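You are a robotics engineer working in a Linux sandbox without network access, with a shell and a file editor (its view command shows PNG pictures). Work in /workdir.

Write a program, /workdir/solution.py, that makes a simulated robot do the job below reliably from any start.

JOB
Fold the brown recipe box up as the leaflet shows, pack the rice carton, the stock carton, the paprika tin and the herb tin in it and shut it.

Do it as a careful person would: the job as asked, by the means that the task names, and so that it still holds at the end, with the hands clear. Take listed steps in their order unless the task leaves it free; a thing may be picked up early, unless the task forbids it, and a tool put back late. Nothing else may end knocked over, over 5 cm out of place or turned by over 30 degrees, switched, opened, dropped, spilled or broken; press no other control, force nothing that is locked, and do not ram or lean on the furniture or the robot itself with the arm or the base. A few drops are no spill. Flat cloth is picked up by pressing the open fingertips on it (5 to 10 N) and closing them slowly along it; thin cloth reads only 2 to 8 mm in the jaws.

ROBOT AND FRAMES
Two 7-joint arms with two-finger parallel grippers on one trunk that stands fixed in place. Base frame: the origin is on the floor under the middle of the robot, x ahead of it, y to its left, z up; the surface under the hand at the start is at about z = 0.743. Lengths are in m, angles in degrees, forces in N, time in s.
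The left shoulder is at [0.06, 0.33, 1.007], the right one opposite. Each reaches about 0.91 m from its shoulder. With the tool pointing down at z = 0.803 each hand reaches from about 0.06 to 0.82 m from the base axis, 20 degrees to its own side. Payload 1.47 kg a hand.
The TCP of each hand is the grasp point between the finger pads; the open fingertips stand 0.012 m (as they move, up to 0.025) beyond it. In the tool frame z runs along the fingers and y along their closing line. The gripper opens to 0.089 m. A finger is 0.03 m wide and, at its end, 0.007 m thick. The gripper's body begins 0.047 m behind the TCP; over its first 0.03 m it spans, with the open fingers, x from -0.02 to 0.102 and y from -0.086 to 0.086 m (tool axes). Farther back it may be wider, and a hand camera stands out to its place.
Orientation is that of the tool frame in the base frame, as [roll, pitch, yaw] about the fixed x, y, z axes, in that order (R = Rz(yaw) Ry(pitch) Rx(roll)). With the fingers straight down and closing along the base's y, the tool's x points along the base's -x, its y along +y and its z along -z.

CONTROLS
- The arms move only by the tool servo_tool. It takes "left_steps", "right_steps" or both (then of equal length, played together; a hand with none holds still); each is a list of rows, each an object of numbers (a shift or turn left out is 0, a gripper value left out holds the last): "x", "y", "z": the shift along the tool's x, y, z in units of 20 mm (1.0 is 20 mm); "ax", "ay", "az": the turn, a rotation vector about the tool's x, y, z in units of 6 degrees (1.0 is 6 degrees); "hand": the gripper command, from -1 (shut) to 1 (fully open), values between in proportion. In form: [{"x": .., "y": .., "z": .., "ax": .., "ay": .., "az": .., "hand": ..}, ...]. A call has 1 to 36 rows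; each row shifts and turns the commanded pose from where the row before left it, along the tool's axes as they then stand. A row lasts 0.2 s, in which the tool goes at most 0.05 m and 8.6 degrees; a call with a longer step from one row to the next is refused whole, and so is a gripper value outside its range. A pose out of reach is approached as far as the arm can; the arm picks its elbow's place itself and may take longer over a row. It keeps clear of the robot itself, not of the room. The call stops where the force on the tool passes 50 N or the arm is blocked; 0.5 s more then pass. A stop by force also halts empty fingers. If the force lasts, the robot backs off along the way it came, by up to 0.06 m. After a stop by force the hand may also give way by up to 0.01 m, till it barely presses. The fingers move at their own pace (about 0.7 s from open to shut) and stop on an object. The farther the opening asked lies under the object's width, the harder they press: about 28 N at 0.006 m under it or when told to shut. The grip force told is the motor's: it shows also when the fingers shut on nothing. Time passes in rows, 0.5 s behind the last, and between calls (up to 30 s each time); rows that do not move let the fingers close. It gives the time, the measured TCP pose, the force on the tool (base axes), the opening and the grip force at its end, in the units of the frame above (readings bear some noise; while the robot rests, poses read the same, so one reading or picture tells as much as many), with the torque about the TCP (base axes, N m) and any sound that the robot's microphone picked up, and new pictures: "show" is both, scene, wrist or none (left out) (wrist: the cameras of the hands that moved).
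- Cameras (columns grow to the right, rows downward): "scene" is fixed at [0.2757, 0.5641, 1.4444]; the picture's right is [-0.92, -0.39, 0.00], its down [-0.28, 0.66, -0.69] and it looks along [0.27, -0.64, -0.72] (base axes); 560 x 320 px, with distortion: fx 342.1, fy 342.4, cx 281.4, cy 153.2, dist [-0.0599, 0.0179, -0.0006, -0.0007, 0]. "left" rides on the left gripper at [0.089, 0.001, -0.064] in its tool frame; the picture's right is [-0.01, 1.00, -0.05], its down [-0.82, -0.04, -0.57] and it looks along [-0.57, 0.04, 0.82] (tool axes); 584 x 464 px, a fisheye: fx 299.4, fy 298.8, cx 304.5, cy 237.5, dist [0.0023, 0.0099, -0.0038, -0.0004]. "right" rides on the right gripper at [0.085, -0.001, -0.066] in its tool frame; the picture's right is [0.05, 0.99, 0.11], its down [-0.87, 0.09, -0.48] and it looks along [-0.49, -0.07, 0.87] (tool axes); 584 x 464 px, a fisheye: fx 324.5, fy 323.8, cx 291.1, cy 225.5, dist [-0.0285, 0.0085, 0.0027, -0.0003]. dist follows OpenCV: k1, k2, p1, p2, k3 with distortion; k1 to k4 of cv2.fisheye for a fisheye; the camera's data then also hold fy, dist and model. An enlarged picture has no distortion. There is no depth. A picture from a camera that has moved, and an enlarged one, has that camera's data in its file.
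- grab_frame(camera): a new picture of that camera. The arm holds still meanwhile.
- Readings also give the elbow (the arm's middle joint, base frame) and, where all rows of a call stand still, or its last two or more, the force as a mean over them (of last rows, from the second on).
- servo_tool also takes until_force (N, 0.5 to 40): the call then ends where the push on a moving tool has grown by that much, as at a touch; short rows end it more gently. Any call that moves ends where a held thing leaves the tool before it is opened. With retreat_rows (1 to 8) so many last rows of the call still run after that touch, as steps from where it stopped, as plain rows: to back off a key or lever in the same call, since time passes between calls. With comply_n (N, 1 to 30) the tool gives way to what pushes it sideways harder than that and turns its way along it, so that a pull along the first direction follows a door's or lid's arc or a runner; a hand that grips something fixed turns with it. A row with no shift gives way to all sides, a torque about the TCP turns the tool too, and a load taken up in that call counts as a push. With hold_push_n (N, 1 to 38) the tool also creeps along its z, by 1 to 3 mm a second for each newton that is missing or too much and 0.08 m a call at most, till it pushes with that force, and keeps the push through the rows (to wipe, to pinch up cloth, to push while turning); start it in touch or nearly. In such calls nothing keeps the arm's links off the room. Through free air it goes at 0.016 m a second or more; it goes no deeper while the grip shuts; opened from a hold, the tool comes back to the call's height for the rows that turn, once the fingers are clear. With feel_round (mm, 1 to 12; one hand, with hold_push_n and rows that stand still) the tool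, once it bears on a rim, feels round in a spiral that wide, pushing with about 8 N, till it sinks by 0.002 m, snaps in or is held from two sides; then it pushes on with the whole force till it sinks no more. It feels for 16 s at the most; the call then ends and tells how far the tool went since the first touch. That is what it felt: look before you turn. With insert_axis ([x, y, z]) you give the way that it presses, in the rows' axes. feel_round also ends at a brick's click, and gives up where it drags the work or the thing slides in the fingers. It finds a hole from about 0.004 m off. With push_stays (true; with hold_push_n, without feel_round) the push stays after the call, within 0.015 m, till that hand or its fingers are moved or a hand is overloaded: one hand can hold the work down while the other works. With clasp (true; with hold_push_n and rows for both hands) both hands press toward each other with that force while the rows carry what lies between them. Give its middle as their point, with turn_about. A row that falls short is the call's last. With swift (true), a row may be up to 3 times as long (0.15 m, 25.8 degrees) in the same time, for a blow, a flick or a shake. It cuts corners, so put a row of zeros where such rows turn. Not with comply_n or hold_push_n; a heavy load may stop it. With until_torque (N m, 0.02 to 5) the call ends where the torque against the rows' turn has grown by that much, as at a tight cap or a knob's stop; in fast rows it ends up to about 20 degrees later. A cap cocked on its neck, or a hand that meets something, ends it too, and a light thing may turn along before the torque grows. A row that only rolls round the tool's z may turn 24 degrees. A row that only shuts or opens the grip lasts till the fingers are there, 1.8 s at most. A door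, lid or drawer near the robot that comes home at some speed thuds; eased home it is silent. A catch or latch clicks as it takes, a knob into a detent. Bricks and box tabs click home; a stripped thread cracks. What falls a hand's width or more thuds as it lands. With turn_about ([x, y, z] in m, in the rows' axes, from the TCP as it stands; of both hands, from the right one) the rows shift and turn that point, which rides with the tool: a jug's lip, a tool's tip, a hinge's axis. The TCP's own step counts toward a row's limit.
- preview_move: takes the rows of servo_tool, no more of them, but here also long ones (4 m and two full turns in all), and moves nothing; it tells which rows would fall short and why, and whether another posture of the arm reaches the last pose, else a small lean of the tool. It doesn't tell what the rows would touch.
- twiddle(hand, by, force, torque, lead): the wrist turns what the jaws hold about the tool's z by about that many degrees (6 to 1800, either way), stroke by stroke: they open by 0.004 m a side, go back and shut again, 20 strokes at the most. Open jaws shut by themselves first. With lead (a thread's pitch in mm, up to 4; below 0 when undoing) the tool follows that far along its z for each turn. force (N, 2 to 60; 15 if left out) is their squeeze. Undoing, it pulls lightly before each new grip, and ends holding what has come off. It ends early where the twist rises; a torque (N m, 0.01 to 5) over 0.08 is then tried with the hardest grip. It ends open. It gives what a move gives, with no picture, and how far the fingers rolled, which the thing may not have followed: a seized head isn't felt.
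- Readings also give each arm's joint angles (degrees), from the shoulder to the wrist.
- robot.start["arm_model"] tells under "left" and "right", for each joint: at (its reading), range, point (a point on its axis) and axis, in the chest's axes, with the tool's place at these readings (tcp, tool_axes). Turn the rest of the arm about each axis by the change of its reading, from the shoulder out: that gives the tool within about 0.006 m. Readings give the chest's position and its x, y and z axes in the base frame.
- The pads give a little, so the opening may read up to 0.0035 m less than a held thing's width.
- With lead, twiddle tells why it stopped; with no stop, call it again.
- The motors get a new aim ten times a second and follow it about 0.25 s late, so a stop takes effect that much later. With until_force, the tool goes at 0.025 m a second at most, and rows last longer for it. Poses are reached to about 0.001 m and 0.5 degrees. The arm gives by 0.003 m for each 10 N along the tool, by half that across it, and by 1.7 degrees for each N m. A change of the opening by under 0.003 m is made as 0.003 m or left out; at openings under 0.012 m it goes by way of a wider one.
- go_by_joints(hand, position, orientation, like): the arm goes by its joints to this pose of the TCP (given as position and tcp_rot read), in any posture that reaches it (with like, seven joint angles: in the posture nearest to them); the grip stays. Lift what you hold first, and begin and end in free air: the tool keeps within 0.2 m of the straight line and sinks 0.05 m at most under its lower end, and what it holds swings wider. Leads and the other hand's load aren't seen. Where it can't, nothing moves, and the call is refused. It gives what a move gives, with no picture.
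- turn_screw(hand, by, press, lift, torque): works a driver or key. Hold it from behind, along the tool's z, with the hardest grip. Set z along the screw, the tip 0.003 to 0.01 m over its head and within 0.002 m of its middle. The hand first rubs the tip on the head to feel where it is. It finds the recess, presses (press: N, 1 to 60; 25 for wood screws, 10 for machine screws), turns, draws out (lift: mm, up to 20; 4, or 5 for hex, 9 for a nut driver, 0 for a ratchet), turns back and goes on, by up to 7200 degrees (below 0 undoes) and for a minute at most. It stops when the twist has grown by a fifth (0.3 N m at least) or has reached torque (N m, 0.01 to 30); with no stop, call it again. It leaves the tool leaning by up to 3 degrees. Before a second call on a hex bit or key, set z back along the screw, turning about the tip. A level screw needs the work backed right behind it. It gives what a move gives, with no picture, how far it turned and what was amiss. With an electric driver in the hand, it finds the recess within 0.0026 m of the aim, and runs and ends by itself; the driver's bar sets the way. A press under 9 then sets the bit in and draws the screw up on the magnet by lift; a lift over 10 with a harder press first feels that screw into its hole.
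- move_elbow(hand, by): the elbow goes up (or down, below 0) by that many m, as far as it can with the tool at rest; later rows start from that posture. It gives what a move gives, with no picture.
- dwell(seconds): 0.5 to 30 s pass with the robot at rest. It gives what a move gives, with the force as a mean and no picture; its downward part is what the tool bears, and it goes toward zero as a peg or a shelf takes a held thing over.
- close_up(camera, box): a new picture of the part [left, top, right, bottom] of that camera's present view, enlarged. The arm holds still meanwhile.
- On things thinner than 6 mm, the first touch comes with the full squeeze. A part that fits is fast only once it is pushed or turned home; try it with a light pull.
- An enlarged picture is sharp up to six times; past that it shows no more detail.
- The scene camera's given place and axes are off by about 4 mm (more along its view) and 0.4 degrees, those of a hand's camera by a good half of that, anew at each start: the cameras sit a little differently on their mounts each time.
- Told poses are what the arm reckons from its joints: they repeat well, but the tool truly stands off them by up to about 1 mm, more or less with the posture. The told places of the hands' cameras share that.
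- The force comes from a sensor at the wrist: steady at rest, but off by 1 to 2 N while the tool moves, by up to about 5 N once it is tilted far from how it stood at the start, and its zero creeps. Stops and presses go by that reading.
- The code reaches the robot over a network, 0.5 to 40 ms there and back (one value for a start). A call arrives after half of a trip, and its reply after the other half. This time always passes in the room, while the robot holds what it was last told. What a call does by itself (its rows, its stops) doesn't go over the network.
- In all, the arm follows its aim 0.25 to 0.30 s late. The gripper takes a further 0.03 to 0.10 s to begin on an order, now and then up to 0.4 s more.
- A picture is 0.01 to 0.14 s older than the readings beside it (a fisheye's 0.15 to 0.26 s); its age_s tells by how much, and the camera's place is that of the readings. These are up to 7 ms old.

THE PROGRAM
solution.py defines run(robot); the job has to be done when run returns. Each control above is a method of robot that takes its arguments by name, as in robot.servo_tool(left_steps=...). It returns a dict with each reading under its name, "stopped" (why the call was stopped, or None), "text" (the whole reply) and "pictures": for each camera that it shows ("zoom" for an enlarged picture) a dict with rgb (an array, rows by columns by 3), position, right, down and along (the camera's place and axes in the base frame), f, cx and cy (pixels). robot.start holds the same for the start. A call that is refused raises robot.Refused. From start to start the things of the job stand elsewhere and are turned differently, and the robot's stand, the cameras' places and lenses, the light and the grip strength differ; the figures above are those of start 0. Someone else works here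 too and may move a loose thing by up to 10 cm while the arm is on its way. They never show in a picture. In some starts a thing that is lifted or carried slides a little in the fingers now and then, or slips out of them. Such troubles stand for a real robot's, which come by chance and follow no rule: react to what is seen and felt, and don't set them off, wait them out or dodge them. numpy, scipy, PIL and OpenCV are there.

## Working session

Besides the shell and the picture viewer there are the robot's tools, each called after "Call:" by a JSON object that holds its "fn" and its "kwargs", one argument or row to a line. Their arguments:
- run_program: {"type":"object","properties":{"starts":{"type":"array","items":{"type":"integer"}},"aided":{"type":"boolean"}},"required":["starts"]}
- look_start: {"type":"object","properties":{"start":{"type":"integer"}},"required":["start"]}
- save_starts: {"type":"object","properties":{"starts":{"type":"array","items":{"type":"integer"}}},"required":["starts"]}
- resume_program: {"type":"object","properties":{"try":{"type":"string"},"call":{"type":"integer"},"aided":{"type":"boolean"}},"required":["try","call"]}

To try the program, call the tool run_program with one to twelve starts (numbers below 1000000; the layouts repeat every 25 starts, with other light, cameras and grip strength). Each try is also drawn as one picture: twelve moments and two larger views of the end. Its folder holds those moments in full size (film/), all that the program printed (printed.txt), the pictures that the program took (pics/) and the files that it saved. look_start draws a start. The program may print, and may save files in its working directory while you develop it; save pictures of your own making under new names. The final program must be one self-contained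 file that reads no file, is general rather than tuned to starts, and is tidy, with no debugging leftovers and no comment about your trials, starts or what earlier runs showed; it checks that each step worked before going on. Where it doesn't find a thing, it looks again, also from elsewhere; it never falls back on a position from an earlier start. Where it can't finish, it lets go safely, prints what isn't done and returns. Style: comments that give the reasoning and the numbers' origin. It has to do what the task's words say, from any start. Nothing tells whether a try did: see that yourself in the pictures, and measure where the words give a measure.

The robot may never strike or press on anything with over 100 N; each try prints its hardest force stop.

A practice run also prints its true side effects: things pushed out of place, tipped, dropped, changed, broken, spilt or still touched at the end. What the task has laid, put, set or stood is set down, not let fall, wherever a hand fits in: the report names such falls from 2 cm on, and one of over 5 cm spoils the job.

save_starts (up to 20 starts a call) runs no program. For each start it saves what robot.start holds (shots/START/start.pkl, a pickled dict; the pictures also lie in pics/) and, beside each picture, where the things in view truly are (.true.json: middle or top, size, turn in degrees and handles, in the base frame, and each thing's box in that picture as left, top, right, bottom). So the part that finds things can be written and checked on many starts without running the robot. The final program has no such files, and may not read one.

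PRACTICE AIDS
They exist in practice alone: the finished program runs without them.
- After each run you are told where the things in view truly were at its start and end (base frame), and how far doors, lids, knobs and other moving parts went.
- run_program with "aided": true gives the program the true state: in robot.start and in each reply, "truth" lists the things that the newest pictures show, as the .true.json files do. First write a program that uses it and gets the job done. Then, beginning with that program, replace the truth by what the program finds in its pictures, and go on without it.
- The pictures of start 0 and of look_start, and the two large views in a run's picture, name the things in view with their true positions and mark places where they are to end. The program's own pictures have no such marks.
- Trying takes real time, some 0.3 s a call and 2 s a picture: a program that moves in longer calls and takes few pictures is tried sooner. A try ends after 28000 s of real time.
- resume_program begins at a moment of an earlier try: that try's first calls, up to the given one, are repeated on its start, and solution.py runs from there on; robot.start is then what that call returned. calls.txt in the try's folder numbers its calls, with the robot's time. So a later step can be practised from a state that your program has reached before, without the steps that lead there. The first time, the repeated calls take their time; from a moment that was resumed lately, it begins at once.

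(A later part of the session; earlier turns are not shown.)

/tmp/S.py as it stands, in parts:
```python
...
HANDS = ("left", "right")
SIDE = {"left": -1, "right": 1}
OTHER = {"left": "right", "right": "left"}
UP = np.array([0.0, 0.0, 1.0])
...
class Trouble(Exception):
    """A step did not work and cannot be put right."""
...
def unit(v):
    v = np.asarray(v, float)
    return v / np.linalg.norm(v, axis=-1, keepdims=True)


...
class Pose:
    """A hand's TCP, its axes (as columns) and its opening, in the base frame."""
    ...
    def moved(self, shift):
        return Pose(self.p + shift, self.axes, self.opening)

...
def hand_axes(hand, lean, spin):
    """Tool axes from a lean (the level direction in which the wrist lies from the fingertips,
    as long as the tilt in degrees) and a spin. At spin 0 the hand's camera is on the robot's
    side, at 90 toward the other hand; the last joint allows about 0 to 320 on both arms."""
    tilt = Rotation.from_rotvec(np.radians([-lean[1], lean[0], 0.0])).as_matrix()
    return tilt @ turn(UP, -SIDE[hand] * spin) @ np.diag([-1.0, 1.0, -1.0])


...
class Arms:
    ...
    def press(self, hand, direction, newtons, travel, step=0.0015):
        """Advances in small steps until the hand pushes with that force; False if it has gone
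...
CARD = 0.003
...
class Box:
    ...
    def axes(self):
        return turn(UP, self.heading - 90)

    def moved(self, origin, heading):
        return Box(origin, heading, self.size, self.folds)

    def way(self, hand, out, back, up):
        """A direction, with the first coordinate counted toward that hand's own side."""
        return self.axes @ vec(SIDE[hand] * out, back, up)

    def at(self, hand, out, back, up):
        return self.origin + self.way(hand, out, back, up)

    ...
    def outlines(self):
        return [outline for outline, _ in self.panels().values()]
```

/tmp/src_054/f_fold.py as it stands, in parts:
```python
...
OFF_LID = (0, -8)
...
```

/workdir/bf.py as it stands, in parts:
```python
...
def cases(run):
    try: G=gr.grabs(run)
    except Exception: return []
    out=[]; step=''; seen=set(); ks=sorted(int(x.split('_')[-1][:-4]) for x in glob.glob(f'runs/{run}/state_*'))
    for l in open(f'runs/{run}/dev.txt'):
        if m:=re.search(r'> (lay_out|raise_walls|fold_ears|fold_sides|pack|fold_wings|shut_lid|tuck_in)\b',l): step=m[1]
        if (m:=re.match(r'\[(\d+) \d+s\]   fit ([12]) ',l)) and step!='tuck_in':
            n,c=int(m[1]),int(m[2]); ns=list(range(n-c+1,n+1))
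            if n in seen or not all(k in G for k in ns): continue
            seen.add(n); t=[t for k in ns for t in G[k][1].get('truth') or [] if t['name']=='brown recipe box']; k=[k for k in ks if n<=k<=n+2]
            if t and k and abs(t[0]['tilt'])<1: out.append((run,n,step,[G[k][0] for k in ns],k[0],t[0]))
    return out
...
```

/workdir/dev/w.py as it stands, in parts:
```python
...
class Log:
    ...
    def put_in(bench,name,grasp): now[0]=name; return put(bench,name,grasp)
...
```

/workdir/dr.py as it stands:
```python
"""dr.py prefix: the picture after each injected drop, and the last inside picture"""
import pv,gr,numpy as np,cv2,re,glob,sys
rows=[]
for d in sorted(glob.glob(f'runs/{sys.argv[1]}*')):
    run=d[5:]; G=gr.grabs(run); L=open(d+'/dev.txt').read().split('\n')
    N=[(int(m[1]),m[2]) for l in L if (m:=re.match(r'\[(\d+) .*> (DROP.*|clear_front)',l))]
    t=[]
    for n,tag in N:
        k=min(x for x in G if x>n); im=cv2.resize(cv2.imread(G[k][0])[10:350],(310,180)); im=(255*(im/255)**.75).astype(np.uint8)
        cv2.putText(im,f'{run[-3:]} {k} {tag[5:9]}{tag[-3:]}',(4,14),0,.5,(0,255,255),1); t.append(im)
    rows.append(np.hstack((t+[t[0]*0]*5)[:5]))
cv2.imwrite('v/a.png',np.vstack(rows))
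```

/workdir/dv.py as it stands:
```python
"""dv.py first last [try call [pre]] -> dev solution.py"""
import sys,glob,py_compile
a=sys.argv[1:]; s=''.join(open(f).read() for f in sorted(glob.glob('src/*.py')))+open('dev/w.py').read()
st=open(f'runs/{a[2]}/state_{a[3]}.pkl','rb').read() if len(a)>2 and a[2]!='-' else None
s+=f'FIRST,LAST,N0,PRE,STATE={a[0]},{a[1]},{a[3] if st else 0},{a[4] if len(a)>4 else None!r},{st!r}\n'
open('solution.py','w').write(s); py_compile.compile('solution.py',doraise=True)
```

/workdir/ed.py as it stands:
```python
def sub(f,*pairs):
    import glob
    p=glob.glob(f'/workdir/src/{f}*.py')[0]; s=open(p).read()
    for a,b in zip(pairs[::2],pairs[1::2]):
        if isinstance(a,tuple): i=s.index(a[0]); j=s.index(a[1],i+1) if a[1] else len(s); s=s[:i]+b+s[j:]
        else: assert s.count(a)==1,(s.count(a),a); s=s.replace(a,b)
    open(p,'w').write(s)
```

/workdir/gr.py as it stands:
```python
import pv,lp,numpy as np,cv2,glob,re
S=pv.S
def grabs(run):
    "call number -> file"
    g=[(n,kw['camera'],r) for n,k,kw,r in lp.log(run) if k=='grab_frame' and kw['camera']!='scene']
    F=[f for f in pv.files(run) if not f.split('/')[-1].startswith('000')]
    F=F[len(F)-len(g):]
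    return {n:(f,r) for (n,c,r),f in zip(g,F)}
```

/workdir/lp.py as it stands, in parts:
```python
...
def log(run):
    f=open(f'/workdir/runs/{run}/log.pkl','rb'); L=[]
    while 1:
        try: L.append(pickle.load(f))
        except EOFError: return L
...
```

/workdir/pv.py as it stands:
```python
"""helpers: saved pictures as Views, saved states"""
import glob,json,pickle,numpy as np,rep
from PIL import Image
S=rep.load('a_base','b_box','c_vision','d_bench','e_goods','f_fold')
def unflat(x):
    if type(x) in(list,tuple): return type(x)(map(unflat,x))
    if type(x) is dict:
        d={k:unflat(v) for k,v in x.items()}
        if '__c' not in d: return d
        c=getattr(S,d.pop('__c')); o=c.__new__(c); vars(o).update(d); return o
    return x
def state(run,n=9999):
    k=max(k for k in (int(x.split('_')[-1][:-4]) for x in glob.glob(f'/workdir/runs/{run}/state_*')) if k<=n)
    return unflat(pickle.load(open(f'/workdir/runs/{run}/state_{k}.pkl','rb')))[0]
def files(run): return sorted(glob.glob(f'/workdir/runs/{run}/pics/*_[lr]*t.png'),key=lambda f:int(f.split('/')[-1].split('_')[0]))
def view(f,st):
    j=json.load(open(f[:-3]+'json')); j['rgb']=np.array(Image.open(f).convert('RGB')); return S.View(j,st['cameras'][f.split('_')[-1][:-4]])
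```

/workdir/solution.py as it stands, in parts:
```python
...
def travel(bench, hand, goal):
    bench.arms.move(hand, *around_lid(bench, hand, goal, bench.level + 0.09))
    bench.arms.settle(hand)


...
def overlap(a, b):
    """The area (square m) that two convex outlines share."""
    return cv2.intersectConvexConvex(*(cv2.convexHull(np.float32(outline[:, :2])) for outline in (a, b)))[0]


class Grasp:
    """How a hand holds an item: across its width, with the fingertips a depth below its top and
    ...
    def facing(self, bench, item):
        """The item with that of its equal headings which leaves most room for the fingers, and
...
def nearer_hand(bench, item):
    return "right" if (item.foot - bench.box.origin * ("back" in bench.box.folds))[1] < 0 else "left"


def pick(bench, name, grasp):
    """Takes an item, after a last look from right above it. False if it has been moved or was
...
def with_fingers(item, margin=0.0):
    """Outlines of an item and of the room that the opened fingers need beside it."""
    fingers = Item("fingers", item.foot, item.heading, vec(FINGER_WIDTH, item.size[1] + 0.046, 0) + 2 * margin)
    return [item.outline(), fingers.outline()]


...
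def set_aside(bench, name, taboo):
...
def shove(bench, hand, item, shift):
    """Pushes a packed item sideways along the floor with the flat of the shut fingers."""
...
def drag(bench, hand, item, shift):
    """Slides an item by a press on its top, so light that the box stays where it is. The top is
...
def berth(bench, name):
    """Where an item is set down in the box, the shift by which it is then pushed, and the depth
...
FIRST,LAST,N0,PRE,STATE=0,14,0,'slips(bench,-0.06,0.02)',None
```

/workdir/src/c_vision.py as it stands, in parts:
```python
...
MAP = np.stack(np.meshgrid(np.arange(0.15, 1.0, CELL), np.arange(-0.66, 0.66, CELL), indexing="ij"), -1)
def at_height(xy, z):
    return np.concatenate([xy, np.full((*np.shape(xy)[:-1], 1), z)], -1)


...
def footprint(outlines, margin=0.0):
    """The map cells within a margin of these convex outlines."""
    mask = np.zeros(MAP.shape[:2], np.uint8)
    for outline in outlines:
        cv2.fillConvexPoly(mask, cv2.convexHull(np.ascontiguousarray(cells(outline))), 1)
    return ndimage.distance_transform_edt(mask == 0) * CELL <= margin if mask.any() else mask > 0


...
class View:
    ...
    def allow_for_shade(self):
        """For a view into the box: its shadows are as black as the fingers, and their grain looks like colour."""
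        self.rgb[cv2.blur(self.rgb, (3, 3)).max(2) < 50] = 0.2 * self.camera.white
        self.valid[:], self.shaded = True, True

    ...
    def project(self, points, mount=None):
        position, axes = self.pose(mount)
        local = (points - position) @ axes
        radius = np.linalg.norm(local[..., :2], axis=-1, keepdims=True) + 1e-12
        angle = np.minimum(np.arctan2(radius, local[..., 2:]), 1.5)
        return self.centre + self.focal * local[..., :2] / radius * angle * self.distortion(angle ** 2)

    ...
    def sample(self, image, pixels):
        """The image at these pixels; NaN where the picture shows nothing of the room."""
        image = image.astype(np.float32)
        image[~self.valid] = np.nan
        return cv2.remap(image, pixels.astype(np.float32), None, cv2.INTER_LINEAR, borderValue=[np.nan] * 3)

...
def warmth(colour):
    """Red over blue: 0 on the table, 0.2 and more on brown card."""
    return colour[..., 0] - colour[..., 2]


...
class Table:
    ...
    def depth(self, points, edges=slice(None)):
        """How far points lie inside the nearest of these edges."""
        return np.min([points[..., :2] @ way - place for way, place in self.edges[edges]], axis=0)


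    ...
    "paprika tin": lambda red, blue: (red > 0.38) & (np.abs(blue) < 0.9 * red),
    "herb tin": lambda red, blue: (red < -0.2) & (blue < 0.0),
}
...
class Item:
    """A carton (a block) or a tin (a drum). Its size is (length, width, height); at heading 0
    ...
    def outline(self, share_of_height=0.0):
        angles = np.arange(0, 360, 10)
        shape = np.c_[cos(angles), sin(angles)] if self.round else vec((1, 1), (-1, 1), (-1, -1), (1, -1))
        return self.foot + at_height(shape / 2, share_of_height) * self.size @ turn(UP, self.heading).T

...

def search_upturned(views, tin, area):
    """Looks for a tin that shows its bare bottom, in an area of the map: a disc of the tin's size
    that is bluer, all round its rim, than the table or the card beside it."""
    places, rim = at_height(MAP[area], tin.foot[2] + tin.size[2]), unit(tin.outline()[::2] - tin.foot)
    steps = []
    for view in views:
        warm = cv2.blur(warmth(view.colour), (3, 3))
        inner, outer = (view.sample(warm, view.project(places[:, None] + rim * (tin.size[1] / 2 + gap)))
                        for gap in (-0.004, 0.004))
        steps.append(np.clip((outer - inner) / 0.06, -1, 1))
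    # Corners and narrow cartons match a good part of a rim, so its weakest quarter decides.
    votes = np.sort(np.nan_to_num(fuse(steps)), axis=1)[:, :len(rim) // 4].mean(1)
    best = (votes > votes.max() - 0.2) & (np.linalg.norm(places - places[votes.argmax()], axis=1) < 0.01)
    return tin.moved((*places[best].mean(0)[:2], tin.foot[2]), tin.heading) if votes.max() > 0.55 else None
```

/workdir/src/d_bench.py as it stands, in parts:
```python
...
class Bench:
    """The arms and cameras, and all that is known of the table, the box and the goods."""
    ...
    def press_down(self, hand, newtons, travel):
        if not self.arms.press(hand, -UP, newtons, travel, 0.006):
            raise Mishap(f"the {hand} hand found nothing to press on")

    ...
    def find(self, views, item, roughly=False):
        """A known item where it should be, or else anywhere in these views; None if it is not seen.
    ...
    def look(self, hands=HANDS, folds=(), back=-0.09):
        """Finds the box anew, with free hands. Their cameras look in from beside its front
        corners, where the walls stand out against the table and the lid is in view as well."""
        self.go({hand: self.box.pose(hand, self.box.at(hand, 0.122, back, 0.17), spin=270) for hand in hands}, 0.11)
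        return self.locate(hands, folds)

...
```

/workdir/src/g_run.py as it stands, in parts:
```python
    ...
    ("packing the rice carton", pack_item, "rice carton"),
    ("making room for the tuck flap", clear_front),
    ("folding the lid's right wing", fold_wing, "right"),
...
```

```bash
cd /workdir && cat > gp.py <<'E'
"""gp.py run from to: true gaps of the goods to the front and side walls"""
import gr,pv,sys,numpy as np
S=pv.S; run=sys.argv[1]; G=gr.grabs(run); st=pv.state(run); b=st['box']
for n in sorted(G):
    T={t['name']:t for t in G[n][1].get('truth') or []}
    if int(sys.argv[2])<=n<=int(sys.argv[3]) and 'brown recipe box' in T:
        t=T['brown recipe box']; B=b.moved(t['centre'],t['yaw']+90); o=[]
        for k in S.PRINTS:
            if k in T:
                P=(S.Item(k,T[k]['centre'],T[k]['yaw']+90,np.array(T[k]['size'])[[1,0,2]]).outline()-B.origin)@B.axes
                o.append('%s f%.0f s%.0f'%(k[:4],(P[:,1].min()+b.width/2-.0015)*1e3,(b.length/2-.0085-abs(P[:,0]).max())*1e3))
        print(n,t['centre'][:2],t['yaw'],*o,{k[-9:]:v['now'] for k,v in T.items() if k.endswith(('lid','flap','wing'))})
E
python - 081_start315 450 560 < gp.py; python lp.py 081_start315 507 529
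```

```text
452 [0.498, -0.025] -83.0 rice f8 s11 stoc f22 s2 papr f72 s73 herb f7 s76 {'e box lid': -1.0, 'tuck flap': -0.0, ' lid wing': 0.0}
457 [0.498, -0.025] -83.0 rice f8 s11 stoc f22 s2 papr f72 s73 herb f7 s76 {' lid wing': -1.0}
458 [0.498, -0.025] -83.0 rice f8 s11 stoc f22 s2 papr f72 s73 herb f7 s76 {' lid wing': -1.0}
481 [0.498, -0.025] -83.0 rice f8 s11 stoc f22 s1 papr f72 s73 herb f8 s74 {' lid wing': -1.0}
482 [0.498, -0.025] -83.0 rice f8 s11 stoc f22 s1 papr f72 s73 herb f8 s74 {' lid wing': -1.0}
505 [0.499, -0.026] -83.0 rice f8 s11 stoc f22 s2 papr f74 s73 herb f8 s75 {' lid wing': 93.5}
506 [0.499, -0.026] -83.0 rice f8 s11 stoc f22 s2 papr f74 s73 herb f8 s75 {' lid wing': 93.5}
530 [0.505, -0.041] -89.0 rice f8 s11 stoc f25 s2 papr f73 s75 herb f7 s75 {' lid wing': 92.6, 'tuck flap': 18.4, 'e box lid': 31.9}
531 [0.505, -0.041] -89.0 rice f8 s11 stoc f25 s2 papr f73 s75 herb f7 s75 {' lid wing': 92.6, 'tuck flap': 18.4, 'e box lid': 31.9}
557 [0.52, -0.061] -93.0 rice f9 s10 stoc f26 s3 papr f74 s74 herb f8 s77 {'tuck flap': 53.7, ' lid wing': 92.6, 'e box lid': 40.3}
558 [0.52, -0.061] -93.0 rice f9 s10 stoc f26 s3 papr f74 s74 herb f8 s77 {'tuck flap': 53.7, ' lid wing': 92.6, 'e box lid': 40.3}
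[227.2 126.7  63.8] [500.  -25.9 735.4] 7.1
507 978s 36r |L -215.4 -0.4 97.4 w12.0 g0 F -0.2 -1.0 1.1 |R 147.7 -39.8 224.0 w0.0 g18 F 0.3 -0.0 -1.2  
508 979s 3r |L -215.4 -0.3 97.3 w12.0 g0 F -0.2 -1.1 1.3 |R 149.6 -36.8 226.6 w0.0 g18 F 0.1 0.3 -0.9  
509 980s 6r |L -115.7 -0.3 66.7 w12.0 g0 F -0.1 -0.8 1.4 |R 149.5 -36.7 226.6 w0.0 g18 F 0.3 0.3 -1.1  
510 981s 1r |L -115.9 -0.3 60.6 w12.0 g0 F -0.4 -1.0 1.6 |R 149.4 -36.7 226.6 w0.0 g18 F 0.3 0.3 -1.3  
511 982s 1r |L -115.3 -0.1 59.4 w12.8 g2 F -2.1 -4.0 9.9 |R 149.5 -36.9 226.7 w0.0 g18 F 0.3 0.2 -1.0  
512 983s 1r |L -114.8 0.6 59.0 w14.1 g4 F -4.2 -6.2 19.1 |R 149.4 -37.1 226.8 w0.0 g18 F 0.2 0.1 -1.1  
513 984s 1r |L -115.1 0.8 58.3 w15.1 g7 F -6.5 -9.8 27.0 |R 149.5 -37.3 226.9 w0.0 g18 F 0.2 0.1 -1.2  
514 985s 1r |L -115.1 0.8 58.6 w15.1 g6 F -3.9 0.1 23.3 |R 149.5 -37.0 226.8 w0.0 g18 F 0.1 0.1 -1.2  
515 989s 19r |L -115.1 0.9 58.6 w15.1 g6 F -3.6 0.1 23.0 |R -0.9 -30.0 188.0 w0.0 g16 F -0.1 1.8 0.2  
516 992s 11r |L -115.1 0.9 58.6 w14.7 g6 F -3.2 0.2 22.8 |R -41.4 -96.1 81.8 w0.0 g16 F 1.6 -0.9 7.8  
517 996s 16r |L -115.1 0.9 58.6 w15.1 g7 F -3.6 -0.0 23.4 |R -43.5 -116.5 19.0 w0.0 g18 F -0.1 0.1 -0.6  
518 1000s 18r |L -115.0 0.9 58.6 w15.1 g7 F -3.6 -0.3 23.2 |R -43.5 -107.3 69.7 w0.0 g19 F 0.3 0.5 -0.6  
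519 1004s 14r |L -115.0 0.9 58.6 w15.1 g6 F -3.3 0.1 23.0 |R -43.9 -70.0 67.8 w0.0 g17 F 0.1 0.1 -1.0  
520 1004s 1r |L -115.0 0.9 58.6 w15.1 g6 F -3.3 -0.1 22.5 |R -43.1 -69.5 63.8 w0.0 g16 F 1.6 -1.7 2.5  
521 1005s 1r |L -115.0 0.9 58.6 w14.7 g6 F -3.1 0.7 22.1 |R -43.2 -68.0 63.4 w0.0 g16 F 4.7 -3.3 11.0  
522 1007s 4r |L -88.9 17.9 130.8 w0.0 g17 F -5.6 -1.0 2.4 |R -43.4 -68.5 62.0 w0.0 g16 F 3.2 0.5 8.0  
523 1009s 7r |L -85.6 -3.8 98.5 w0.0 g18 F -0.5 -0.6 1.5 |R -43.3 -68.7 62.0 w0.0 g16 F 2.9 -0.2 8.2  
524 1011s 7r |L -86.0 -3.2 98.8 w0.0 g18 F -0.4 -0.5 1.0 |R -43.8 -99.0 70.1 w0.0 g18 F -0.0 -0.1 -0.9  
525 1014s 7r |L -85.0 -7.2 68.6 w0.0 g17 F -0.3 0.3 2.9 |R -43.6 -98.5 70.2 w0.0 g18 F 0.0 0.0 -1.0  stopped in row 7 (left hand): the force 
526 1017s 15r |L -85.1 -7.7 68.4 w0.0 g18 F 0.1 0.1 3.1 |R -43.6 -98.5 70.2 w0.0 g18 F -0.1 0.0 -1.0  
527 1019s 5r |L -85.5 -8.1 87.0 w0.0 g17 F -0.4 -0.9 0.7 |R -43.7 -98.5 70.2 w0.0 g18 F -0.1 0.2 -0.9  
528 1026s 36r |L -122.5 -90.2 169.1 w0.0 g18 F -0.4 -0.1 1.0 |R 117.1 -90.2 168.9 w0.0 g18 F 0.2 0.3 -0.6  
529 1027s 2r |L -122.5 -90.2 169.1 w0.0 g18 F -0.5 -0.3 0.9 |R 122.0 -89.7 169.7 w0.0 g18 F 0.1 0.5 -0.7  
```

```bash
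cd /workdir && cat > /tmp/a.py <<'E'
from ed import sub
sub('c_',('    places, rim = at_height(MAP[area]','    # Corners and narrow'),'''    places, rim = at_height(MAP[area], tin.foot[2]), unit(tin.outline()[::2] - tin.foot)
    steps = []
    for view in views:
        warm = cv2.blur(warmth(view.colour), (3, 3))
        inner, outer, foot = (view.sample(warm, view.project(places[:, None] + rim * (tin.size[1] / 2 + gap) + UP * z))
                              for gap, z in ((-0.004, tin.size[2]), (0.004, tin.size[2]), (0.004, 0.0)))
        # Toward the camera, the tin's own side lies next to the rim.
        near_side = (view.pose()[0] - places) @ rim.T > tin.size[1] / 2
        steps.append(np.clip((np.where(near_side, foot, outer) - inner) / 0.06, -1, 1))
''','tin.moved((*places[best].mean(0)[:2], tin.foot[2]), tin.heading)','tin.moved(places[best].mean(0), tin.heading)')
sub('e_','''        bench.press_down(hand, 4, 0.006)
''','''        arms.press(hand, -UP, 4, 0.02, 0.006)
''','shift + 0.001 * unit(shift)','shift + 0.002 * unit(shift)',
('def look_inside',''),'''def in_box(box, item):
    return (np.abs((item.foot - box.origin) @ box.axes) < np.array(box.size) / 2).all()


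def look_inside(bench, hand, names, roughly=False):
    """Looks for these goods in the box, from right over its front wall. A place that is known
    to 2 or 3 mm from setting the item down is only replaced if it is clearly wrong."""
    box = bench.box
    travel(bench, hand, box.pose(hand, box.at(hand, 0, box.width / 2 - 0.07, 0.13), OFF_LID))
    views = bench.views([hand])
    views[0].allow_for_shade()
    for name in names:
        known = bench.items[name]
        seen = bench.find(views, known.moved((*known.foot[:2], bench.level + CARD), box.heading), roughly)
        if seen and in_box(box, seen) and np.linalg.norm(seen.foot - known.foot) > (0 if roughly else 0.006):
            bench.items[name] = seen


def stow(bench, hand, name):
    """Brings an item that lies in the box to its final place."""
    goal, push, _ = berth(bench, name)
    for _ in range(3):
        item = bench.items[name]
        if np.linalg.norm(goal.foot - item.foot) > 0.008:
            drag(bench, hand, item, goal.foot - item.foot)
            look_inside(bench, hand, [name], roughly=True)
    item = bench.items[name]
    rest = (goal.foot + push - item.foot) @ unit(push) if push.any() else 0.0
    if rest > 0.002:
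        shove(bench, hand, item, rest * unit(push))
    bench.packed.append(name)


def pack_item(bench, name):
    hand = nearer_hand(bench, bench.items[name])
    for _ in range(9):
        item, box = bench.items[name], bench.box
        hand = hand if in_box(box, item) else nearer_hand(bench, item)
        stand_by(bench, OTHER[hand])
        if in_box(box, item):
            stow(bench, hand, name)
            return
        # One tin goes right by the upright lid, so tins are held leaning away from it.
        grasp = Grasp(hand, berth(bench, name)[2], *((10, 0.005) if item.round else ()))
        if grasp.facing(bench, item):
            if pick(bench, name, grasp):
                # What slips out of the fingers on the way may have fallen into the box, too.
                placed = put_in(bench, name, grasp)
                look_inside(bench, hand, [name], roughly=not placed)
                if not in_box(bench.box, bench.items[name]):
                    bench.look()
        elif overlap(with_fingers(item)[1], box.outlines()[0]):
            drag(bench, hand, item, box.way(hand, 0.04, 0, 0))
        else:
            set_aside(bench, name, footprint(box.outlines(), 0.07))
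    raise Trouble(f"the {name} could not be packed")


def clear_the_walls(bench):
    """The lid's tuck and wings go down inside the front and side walls, and need 8 mm there.
    Goods creep that way whenever the box slides."""
    box = bench.box
    hand = min(HANDS, key=lambda hand: np.linalg.norm(bench.arms.aim[hand].p - box.origin))
    stand_by(bench, OTHER[hand])
    look_inside(bench, hand, bench.packed)
    walls = [(box.way(side, -1, 0, 0), box.length / 2 - SIDE_WALL) for side in HANDS]
    for inward, distance in (*walls, (box.axes[:, 1], (box.width - CARD) / 2)):
        for item in list(bench.items.values()):
            gap = ((item.outline() - box.origin) @ inward).min() + distance
            if gap < 0.008:
                drag(bench, hand, item, (0.014 - gap) * inward)


''','box.length / 2 - 0.0085','box.length / 2 - SIDE_WALL',
('def waiting','def overlap'),'''def stand_by(bench, hand):
    """Takes a hand to where it is clear of all that the other does with the goods."""
    pose = Pose((0.4, -SIDE[hand] * 0.33, bench.level + 0.22), hand_axes(hand, (0, 0), 45), 0.0)
    if np.linalg.norm(bench.arms.aim[hand].p - pose.p) > 0.005:
        travel(bench, hand, pose)


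''','travel(bench, OTHER[hand], waiting(bench, OTHER[hand]))','stand_by(bench, OTHER[hand])','travel(bench, hand, waiting(bench, hand))','stand_by(bench, hand)')
sub('b_','CARD = 0.003\n','''CARD = 0.003
# From a side's crease to the inner face of its finished wall: half the outer wall, ears and inner wall.
SIDE_WALL = 0.0085
''')
E
python - < /tmp/a.py; cat > /tmp/b.py <<'E'
import pv,gr,numpy as np,cv2,time,re,glob
S=pv.S
src=open('src/c_vision.py').read(); src=src[src.index('def search_upturned'):].replace('    best =','    global LAST; LAST=votes.max()\n    best =')
exec(src,S.search_upturned.__globals__); GL=S.search_upturned.__globals__
B=S.Bench.__new__(S.Bench); F=[];P=[];E=[]
for d in sorted(glob.glob('runs/079*')+glob.glob('runs/081*')):
    run=d[5:]; G=gr.grabs(run)
    for n,w in [(int(m[1]),m[2]) for l in open(f'runs/{run}/dev.txt') if (m:=re.match(r'\[(\d+) .*> (look_inside|pick)',l))]:
        st=pv.state(run,n); vars(B).update(st); k=min(x for x in G if x>n); v=pv.view(G[k][0],st); w=='pick' or v.allow_for_shade()
        T={t['name']:t for t in G[k][1].get('truth') or []}
        tins=[B.items[x].moved((*T[x]['centre'][:2],B.level+.003*(w!='pick')),0) for x in T if x.endswith(' tin')]
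        area=S.footprint(B.box.outlines()[:1],0.14)&~S.footprint([o.outline() for o in tins])&(B.table.depth(S.MAP)>0)
        GL['search_upturned']([v],B.items['herb tin'],area); F.append(GL['LAST'])
        for t in tins:
            if T[t.name]['tilt']>170:
                r=GL['search_upturned']([v],t,S.footprint([t.outline()])); P.append('%s/%d%s %.2f %s'%(run[-3:],k,w[0],GL['LAST'],r and round(np.linalg.norm(r.foot-t.foot)*1e3)))
print(np.sort(F)[::-1][:12].round(2).tolist(),len(F)); print('; '.join(P))
E
python - < /tmp/b.py
```

```text
[1.0, 1.0, 1.0, 1.0, 1.0, 1.0, 0.8500000238418579, 0.8500000238418579, 0.7799999713897705, 0.7699999809265137, 0.7200000286102295, 0.7200000286102295] 129
304/329p 0.00 None; 304/347p 1.00 4; 304/358l 0.39 None; 304/365p 0.00 None; 304/391p 0.00 None; 304/401l 1.00 2; 304/408l 1.00 3; 304/416l 1.00 2; 304/423l 1.00 3; 312/381l 1.00 2; 312/388l 1.00 1; 312/397p 0.00 None; 312/406l 0.10 None; 312/460l -0.29 None; 315/316l 1.00 4; 315/326p 1.00 3; 315/329p 1.00 2; 315/341l 0.15 None; 315/349p 0.00 None; 315/356l 0.18 None; 315/364p 0.00 None; 315/367p 0.00 None; 315/374l 0.17 None; 315/382p 0.00 None; 315/385p 0.00 None; 315/396l 0.14 None; 315/404l 0.25 None; 315/411l 0.24 None; 315/418l 0.10 None; 315/426p 0.00 None; 315/435l 0.21 None; 315/442l 0.26 None; 315/449l 0.57 5; 315/452l 0.29 None
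```

```bash
cd /workdir && cat > /tmp/a.py <<'E'
import pv,gr,numpy as np,cv2
S=pv.S; tiles=[]
for run,n,k in (('079_start304',358,'herb tin'),('081_start312',381,'herb tin'),('081_start312',406,'herb tin'),('081_start315',341,'paprika tin'),('081_start315',396,'paprika tin'),('081_start315',452,'paprika tin')):
    G=gr.grabs(run); st=pv.state(run,n); v=pv.view(G[n][0],st); t={t['name']:t for t in G[n][1]['truth']}[k]
    p=v.project(np.array([t['centre']]))[0].astype(int)
    w=np.clip(220-cv2.blur(S.warmth(v.colour),(3,3))*400,0,255)
    pad=lambda a:a[p[1]-65:p[1]+65,p[0]-65:p[0]+65]
    tiles.append(cv2.resize(np.vstack([pad(v.rgb),np.dstack([pad(w)]*3)]).astype(np.uint8),None,fx=1.4,fy=1.4))
cv2.imwrite('v/a.png',np.hstack(tiles)[...,::-1])
E
python - < /tmp/a.py
```

```text
(no output)
```

View /workdir/v/a.png

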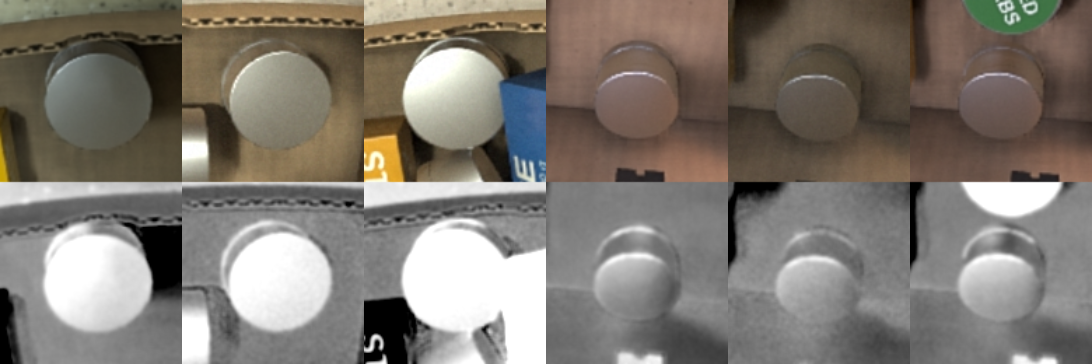

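```bash
cd /workdir && cat > /tmp/a.py <<'E'
from ed import sub
sub('c_',('    places, rim = at_height(MAP[area]','    # Corners and narrow'),'''    places, rim = at_height(MAP[area], tin.foot[2]), unit(tin.outline()[::2] - tin.foot)
    tops, steps = places[:, None] + UP * tin.size[2], []
    for view in views:
        warm = cv2.blur(warmth(view.colour), (3, 3))
        inner, outer = (view.sample(warm, view.project(tops + rim * (tin.size[1] / 2 + gap)))
                        for gap in (-0.004, 0.004))
        steps.append(np.clip((outer - inner) / 0.05, -1, 1))
''')
sub('g_','("making room for the tuck flap", clear_front)','("making room for the lid\'s flaps", clear_the_walls)')
w=open('dev/w.py').read().replace('clear_front','clear_the_walls'); open('dev/w.py','w').write(w)
E
python - < /tmp/a.py; python - < /tmp/b.py | sed 's/[0-9/]*p 0.00 None; //g' | cut -c1-700; sed -i 's/clear_front/clear_the_walls/' dr.py
```

```text
[1.0, 1.0, 1.0, 1.0, 0.8299999833106995, 0.8199999928474426, 0.8100000023841858, 0.800000011920929, 0.75, 0.75, 0.6600000262260437, 0.6100000143051147] 129
304/347p 0.97 3; 304/358l 0.43 None; 304/401l 1.00 2; 304/408l 1.00 2; 304/416l 1.00 2; 304/423l 1.00 2; 312/381l 1.00 2; 312/388l 1.00 3; 312/406l 0.03 None; 312/460l -0.09 None; 315/316l 1.00 4; 315/326p 1.00 4; 315/329p 1.00 1; 315/341l -0.01 None; 315/356l 0.05 None; 315/374l -0.01 None; 315/396l 0.14 None; 315/404l 0.18 None; 315/411l 0.29 None; 315/418l 0.10 None; 315/435l 0.20 None; 315/442l 0.31 None; 315/449l 0.66 5; 315/452l 0.32 None
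```

```bash
cd /workdir && sed -e "s/GL\['search_upturned'\](\[v\],B.items\['herb tin'\],area); F.append(GL\['LAST'\])/r=GL['search_upturned']([v],B.items['herb tin'],area); r and print(run[-3:],k,w,'%.2f'%GL['LAST'],((r.foot-B.box.origin)@B.box.axes*1e3)[:2].round(),min((round(np.linalg.norm((r.foot-T[x]['centre'])[:2])*1e3),x) for x in S.PRINTS if x in T),[x[:4] for x in S.PRINTS if x not in T])/" -e '$d' /tmp/b.py | python -
```

```text
304 401 look_inside 1.00 [-62. -26.] (25, 'rice carton') []
304 408 look_inside 0.81 [-63. -29.] (28, 'rice carton') []
304 416 look_inside 1.00 [-58. -30.] (27, 'rice carton') []
304 423 look_inside 1.00 [-58. -29.] (26, 'rice carton') []
310 354 look_inside 0.61 [-48. -32.] (35, 'rice carton') []
311 427 look_inside 0.80 [-38. -22.] (27, 'rice carton') []
311 429 look_inside 0.66 [-39. -19.] (23, 'rice carton') []
312 354 look_inside 0.60 [107.  30.] (31, 'paprika tin') []
313 418 look_inside 1.00 [88. 52.] (60, 'rice carton') []
313 427 look_inside 0.82 [77. 37.] (59, 'rice carton') []
313 434 look_inside 0.83 [71. 29.] (61, 'rice carton') []
313 443 look_inside 0.75 [60. 18.] (53, 'rice carton') []
313 445 look_inside 0.75 [59. 18.] (53, 'rice carton') []
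314 349 look_inside 0.60 [106. -36.] (49, 'stock carton') []
315 326 pick 0.57 [-156.   59.] (92, 'paprika tin') []
315 442 look_inside 0.59 [100. -40.] (44, 'stock carton') []
```

```bash
cd /workdir && cat > /tmp/a.py <<'E'
from ed import sub
sub('c_','''        warm = cv2.blur(warmth(view.colour), (3, 3))
        inner, outer = (view.sample(warm,''','''        # Grey has a warmth of down to -0.25, the rice carton's blue far less.
        tint = np.abs(cv2.blur(warmth(view.colour), (3, 3)) + 0.25)
        inner, outer = (view.sample(tint,''','that is bluer, all round','that is greyer, all round','votes.max() > 0.55 else','votes.max() > 0.7 else')
E
python - < /tmp/a.py; python - < /tmp/b.py | sed 's/[0-9/]*p 0.00 None; //g; s/\(\.[0-9][0-9]\)[0-9]*/\1/g' | cut -c1-500
```

```text
[0.60, 0.60, 0.58, 0.56, 0.34, 0.31, 0.30, 0.30, 0.28, 0.28, 0.27, 0.25] 129
304/347p 0.97 3; 304/358l 0.43 None; 304/401l 1.00 2; 304/408l 1.00 2; 304/416l 1.00 2; 304/423l 1.00 2; 312/381l 1.00 2; 312/388l 1.00 3; 312/406l 0.66 None; 312/460l -0.09 None; 315/316l 1.00 4; 315/326p 1.00 4; 315/329p 1.00 1; 315/341l -0.01 None; 315/356l 0.05 None; 315/374l -0.01 None; 315/396l 0.14 None; 315/404l 0.18 None; 315/411l 0.29 None; 315/418l 0.10 None; 315/435l 0.20 None; 315/442l 0.31 None; 315/449l 0.66 None; 315/452l 0.32 None
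```

```bash
cd /workdir && python dv.py 9 11 078_start304 315 "
g=Grasp('right',0.015,10,0.005); A=bench.arms; b=bench.box
over=g.pose(berth(bench,'herb tin')[0],A.aim['right'].opening).moved(UP*(b.height+0.015)+b.way('right',0,0.003,0))
s=A.aim['right']; o=b.way('right',1,0,0)
p1=s.moved(o*(0.25-(s.tip-b.origin)@o)+UP*0.03); p2=over.moved(b.at('right',0.25,0.0,0.07)-over.tip); p3=over.moved(o*(0.15-(over.tip-b.origin)@o))
try:
    A.move('right',s.moved(UP*0.01),p1,*A.route('right',p2,0,p1),p3,over,*[over.moved(-o*0.006),over]*25,step=0.025)
except Trouble as e: print(e,(A.measured('right').tip-b.origin)@b.axes*1000)
print(holding(A,'right')); A.carrier=None
look_inside(bench,'right',['herb tin'],True)
"
```

```text
(no output)
```

Call:
{"fn": "resume_program", "kwargs": {
  "try": "078_start304",
  "call": 315,
  "aided": true
}}

```text
start 304: the program ran to its end; ended at 718 s after 44 calls; force stops 0; side effects: gift herbs on the floor; gift herbs was dropped, not set down; picture: runs/082_start304/film.png
truly, at the start (base frame, m): brown recipe box middle [0.508, 0.13, 0.746], turned -99.0 degrees; rice carton middle [0.444, 0.44, 0.761], turned -78.0 degrees; brown recipe box inside top [0.512, 0.129, 0.748], turned -99.0 degrees; stock carton middle [0.474, -0.183, 0.758], turned -54.0 degrees; paprika tin middle [0.63, 0.41, 0.759], turned -109.0 degrees; herb tin middle [0.706, -0.094, 0.759], turned -107.0 degrees; brown recipe box left inner wall middle [0.54, 0.332, 0.746], turned to 0.0 degrees (shut 90.0, open 0.0); brown recipe box left wall top middle [0.535, 0.301, 0.746], turned to 0.0 degrees (shut 90.0, open 0.0); brown recipe box left outer wall middle [0.53, 0.269, 0.746], turned to 0.0 degrees (shut 90.0, open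 0.0); brown recipe box left front ear middle [0.435, 0.282, 0.746], turned to -0.0 degrees (shut 90.0, open 0.0); brown recipe box left back ear middle [0.625, 0.252, 0.746], turned to 0.0 degrees (shut 90.0, open 0.0); brown recipe box right front ear middle [0.391, 0.008, 0.746], turned to -0.0 degrees (shut 90.0, open 0.0); brown recipe box right inner wall middle [0.476, -0.072, 0.746], turned to 0.0 degrees (shut 90.0, open 0.0); brown recipe box right wall top middle [0.481, -0.041, 0.746], turned to 0.0 degrees (shut 90.0, open 0.0); brown recipe box right outer wall middle [0.486, -0.009, 0.746], turned to 0.0 degrees (shut 90.0, open 0.0); brown recipe box front wall middle [0.412, 0.145, 0.746], turned to 0.0 degrees (shut 90.0, open 0.0)
truly, at the end (base frame, m): brown recipe box middle [0.482, 0.043, 0.746], turned -83.0 degrees; rice carton middle [0.444, 0.44, 0.761], turned -78.0 degrees; brown recipe box inside top [0.486, 0.044, 0.748], turned -83.0 degrees; stock carton middle [0.491, -0.019, 0.761], turned 96.0 degrees; paprika tin middle [0.523, 0.04, 0.762], turned -144.0 degrees; brown recipe box left lid wing middle [0.539, 0.173, 0.873], turned to -0.8 degrees (shut 90.0, open 0.0); brown recipe box tuck flap middle [0.557, 0.053, 0.964], turned to -0.3 degrees (shut 90.0, open 0.0); brown recipe box left wall top middle [0.469, 0.151, 0.804], turned to 93.2 degrees (shut 90.0, open 0.0); brown recipe box right lid wing middle [0.568, -0.068, 0.873], turned to 0.0 degrees (shut 90.0, open 0.0); brown recipe box lid middle [0.553, 0.052, 0.871], turned to -1.5 degrees (shut 90.0, open 0.0); brown recipe box left outer wall middle [0.468, 0.154, 0.776], turned to 89.5 degrees (shut 90.0, open 0.0); brown recipe box left inner wall middle [0.469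, 0.147, 0.775], turned to 86.1 degrees (shut 90.0, open 0.0); brown recipe box right wall top middle [0.495, -0.064, 0.804], turned to 91.8 degrees (shut 90.0, open 0.0); brown recipe box right outer wall middle [0.495, -0.067, 0.776], turned to 89.5 degrees (shut 90.0, open 0.0); brown recipe box right inner wall middle [0.494, -0.06, 0.776], turned to 87.5 degrees (shut 90.0, open 0.0); brown recipe box front wall middle [0.413, 0.035, 0.775], turned to 89.3 degrees (shut 90.0, open 0.0)
truly, parts that move: brown recipe box left inner wall turns from 90 (shut) to 0 (open) degrees: 0 at the start, 0 to 108.6 on the way, 86.1 at the end; brown recipe box left wall top turns from 90 (shut) to 0 (open) degrees: 0 at the start, 0 to 98.5 on the way, 93.2 at the end; brown recipe box left outer wall turns from 90 (shut) to 0 (open) degrees: 0 at the start, 0 to 90.5 on the way, 89.5 at the end; brown recipe box left front ear turns from 90 (shut) to 0 (open) degrees: -0 at the start, -0 to 163.8 on the way, 89.6 at the end; brown recipe box left back ear turns from 90 (shut) to 0 (open) degrees: 0 at the start, -0.2 to 148.4 on the way, 89.6 at the end; brown recipe box right front ear turns from 90 (shut) to 0 (open) degrees: -0 at the start, -0 to 166 on the way, 89.6 at the end; brown recipe box right inner wall turns from 90 (shut) to 0 (open) degrees: 0 at the start, 0 to 108.1 on the way, 87.5 at the end; brown recipe box right wall top turns from 90 (shut) to 0 (open) degrees: 0 at the start, 0 to 98.5 on the way, 91.8 at the end
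True
Stopped: the herb tin is not to be seen. Not done: packing the herb tin, packing the rice carton, making room for the lid's flaps.
```

```bash
cd /workdir && cp -r src bak/src_082 && python dv.py 1 2 078_start309 47 "raise_back_wall(bench,'right'); bench.look(folds=('back',))" && echo ok
```

```text
ok
```

Call:
{"fn": "resume_program", "kwargs": {
  "try": "078_start309",
  "call": 47,
  "aided": true
}}

```text
start 309: the program ran to its end; ended at 241 s after 66 calls; force stops 0; side effects: none; picture: runs/083_start309/film.png
truly, at the start (base frame, m): brown recipe box middle [0.55, -0.055, 0.74], turned -100.0 degrees; rice carton middle [0.606, 0.207, 0.754], turned -107.0 degrees; brown recipe box inside top [0.554, -0.055, 0.742], turned -100.0 degrees; stock carton middle [0.714, -0.392, 0.752], turned 128.0 degrees; paprika tin middle [0.53, -0.419, 0.753], turned -84.0 degrees; herb tin middle [0.792, 0.104, 0.753], turned -112.0 degrees; brown recipe box left front ear middle [0.473, 0.086, 0.74], turned to -0.0 degrees (shut 90.0, open 0.0); brown recipe box left wall top middle [0.578, 0.11, 0.74], turned to 0.0 degrees (shut 90.0, open 0.0); brown recipe box left inner wall middle [0.584, 0.145, 0.74], turned to 0.0 degrees (shut 90.0, open 0.0); brown recipe box right front ear middle [0.43, -0.161, 0.74], turned to -0.0 degrees (shut 90.0, open 0.0); brown recipe box left outer wall middle [0.572, 0.075, 0.74], turned to 0.0 degrees (shut 90.0, open 0.0); brown recipe box right wall top middle [0.522, -0.219, 0.74], turned to 0.0 degrees (shut 90.0, open 0.0); brown recipe box right inner wall middle [0.516, -0.254, 0.74], turned to 0.0 degrees (shut 90.0, open 0.0); brown recipe box right outer wall middle [0.528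, -0.184, 0.74], turned to 0.0 degrees (shut 90.0, open 0.0); brown recipe box front wall middle [0.45, -0.037, 0.74], turned to 0.0 degrees (shut 90.0, open 0.0); brown recipe box left back ear middle [0.67, 0.052, 0.74], turned to 0.0 degrees (shut 90.0, open 0.0)
truly, at the end (base frame, m): brown recipe box middle [0.521, -0.037, 0.74], turned -97.0 degrees; rice carton middle [0.702, 0.186, 0.754], turned 174.0 degrees; brown recipe box inside top [0.525, -0.037, 0.742], turned -97.0 degrees; stock carton middle [0.714, -0.392, 0.752], turned 128.0 degrees; paprika tin middle [0.53, -0.419, 0.753], turned -84.0 degrees; herb tin middle [0.792, 0.104, 0.753], turned -112.0 degrees; brown recipe box left front ear middle [0.459, 0.097, 0.771], turned to 0.6 degrees (shut 90.0, open 0.0); brown recipe box right front ear middle [0.464, -0.126, 0.779], turned to 89.2 degrees (shut 90.0, open 0.0); brown recipe box front wall middle [0.444, -0.028, 0.772], turned to 75.4 degrees (shut 90.0, open 0.0); brown recipe box right back ear middle [0.564, -0.141, 0.782], turned to 82.6 degrees (shut 90.0, open 0.0); brown recipe box left outer wall middle [0.536, 0.093, 0.741], turned to 0.2 degrees (shut 90.0, open 0.0); brown recipe box right outer wall middle [0.506, -0.167, 0.741], turned to 0.2 degrees (shut 90.0, open 0.0); brown recipe box left wall top middle [0.54, 0.129, 0.741], turned to 0.0 degrees (shut 90.0, open 0.0); brown recipe box right wall top middle [0.502, -0.203, 0.741], turned to 0.0 degrees (shut 90.0, open 0.0); brown recipe box right inner wall middle [0.498, -0.238, 0.741], turned to -0.0 degrees (shut 90.0, open 0.0); brown recipe box left inner wall middle [0.544, 0.165, 0.741], turned to 0.0 degrees (shut 90.0, open 0.0)
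truly, parts that move: brown recipe box left front ear turns from 90 (shut) to 0 (open) degrees: -0 at the start, -0 to 3.8 on the way, 0.6 at the end; brown recipe box left wall top turns from 90 (shut) to 0 (open) degrees: 0 at the start, 0 to 0 on the way, 0 at the end; brown recipe box left inner wall turns from 90 (shut) to 0 (open) degrees: 0 at the start, 0 to 0 on the way, 0 at the end; brown recipe box right front ear turns from 90 (shut) to 0 (open) degrees: -0 at the start, -0 to 164.5 on the way, 89.2 at the end; brown recipe box left outer wall turns from 90 (shut) to 0 (open) degrees: 0 at the start, 0 to 0.7 on the way, 0.2 at the end; brown recipe box right wall top turns from 90 (shut) to 0 (open) degrees: 0 at the start, 0 to 0 on the way, 0 at the end; brown recipe box right inner wall turns from 90 (shut) to 0 (open) degrees: 0 at the start, 0 to 0 on the way, -0 at the end; brown recipe box right outer wall turns from 90 (shut) to 0 (open) degrees: 0 at the start, -0.2 to 0.2 on the way, 0.2 at the end
The box is folded, packed and shut.
```

```bash
cd /workdir && python lp.py 083_start309 54 60; python - <<'E'
import lp
for run in('078_start309','083_start309'):
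  for n,k,kw,r in lp.log(run):
    if 55<=n<=58: print(run[:3],n,r['left_joint angles'],r['left_torque'],r['left_tcp_rot'])
E
```

```text
[197.4 137.9  65.6] [523.1 -40.8 739.1] -5.5
54 88s 4r |L -29.7 -31.4 20.4 w0.0 g22 F -0.7 0.5 6.5 |R 104.5 203.7 64.0 w0.0 g23 F 1.1 -0.7 3.2  
55 88s 1r |L -29.6 -30.2 17.0 w0.0 g22 F -2.2 0.2 11.5 |R 103.7 203.6 63.9 w0.0 g23 F 1.0 -0.7 2.7  
56 89s 1r |L -29.9 -29.6 13.6 w0.0 g22 F -3.7 -1.4 16.2 |R 103.8 203.6 64.0 w0.0 g23 F 1.0 -0.9 2.5  
57 90s 1r |L -29.8 -29.7 12.2 w0.0 g23 F -6.5 -5.4 25.8 |R 104.0 203.3 64.4 w0.0 g23 F 0.8 -0.3 2.6  
58 90s 1r |L -29.9 -29.7 12.1 w0.0 g22 F -8.1 -7.6 31.1 |R 104.0 203.3 64.5 w0.0 g23 F 0.8 -0.3 2.9  
59 95s 16r |L -29.7 -29.7 12.1 w0.0 g23 F -7.7 -7.3 30.9 |R 103.1 -30.3 112.4 w0.0 g23 F 0.7 -1.5 5.6  
60 103s 36r |L -29.5 -29.4 12.1 w0.0 g23 F -7.4 -6.9 30.6 |R 103.3 -30.1 112.2 w0.0 g23 F 0.9 -1.3 5.3  
078 55 [60.2, 25.6, -17.1, 126.8, -110.9, 23.0, -8.0] [0.08, -0.05, 0.08] [-155.6, 40.9, -151.1]
078 56 [60.1, 26.1, -16.9, 126.5, -111.7, 23.3, -6.8] [0.08, -0.09, 0.06] [-155.4, 41.0, -150.8]
078 57 [60.1, 26.0, -16.7, 126.7, -112.0, 23.7, -6.4] [0.07, 0.01, 0.07] [-155.1, 41.2, -150.6]
078 58 [60.0, 26.0, -16.7, 126.6, -111.8, 23.5, -6.7] [0.08, 0.04, 0.04] [-155.2, 41.1, -150.7]
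083 55 [60.7, 25.7, -17.6, 126.7, -110.8, 22.9, -8.0] [0.07, -0.07, 0.07] [-155.6, 41.0, -151.1]
083 56 [60.5, 26.3, -17.4, 126.4, -111.7, 23.1, -6.8] [0.08, -0.07, 0.08] [-155.4, 41.1, -150.9]
083 57 [60.4, 26.6, -17.2, 126.3, -112.2, 23.3, -6.1] [0.11, -0.06, 0.05] [-155.2, 41.2, -150.7]
083 58 [60.4, 26.6, -17.1, 126.3, -112.4, 23.4, -5.8] [0.12, -0.05, 0.05] [-155.1, 41.2, -150.6]
```

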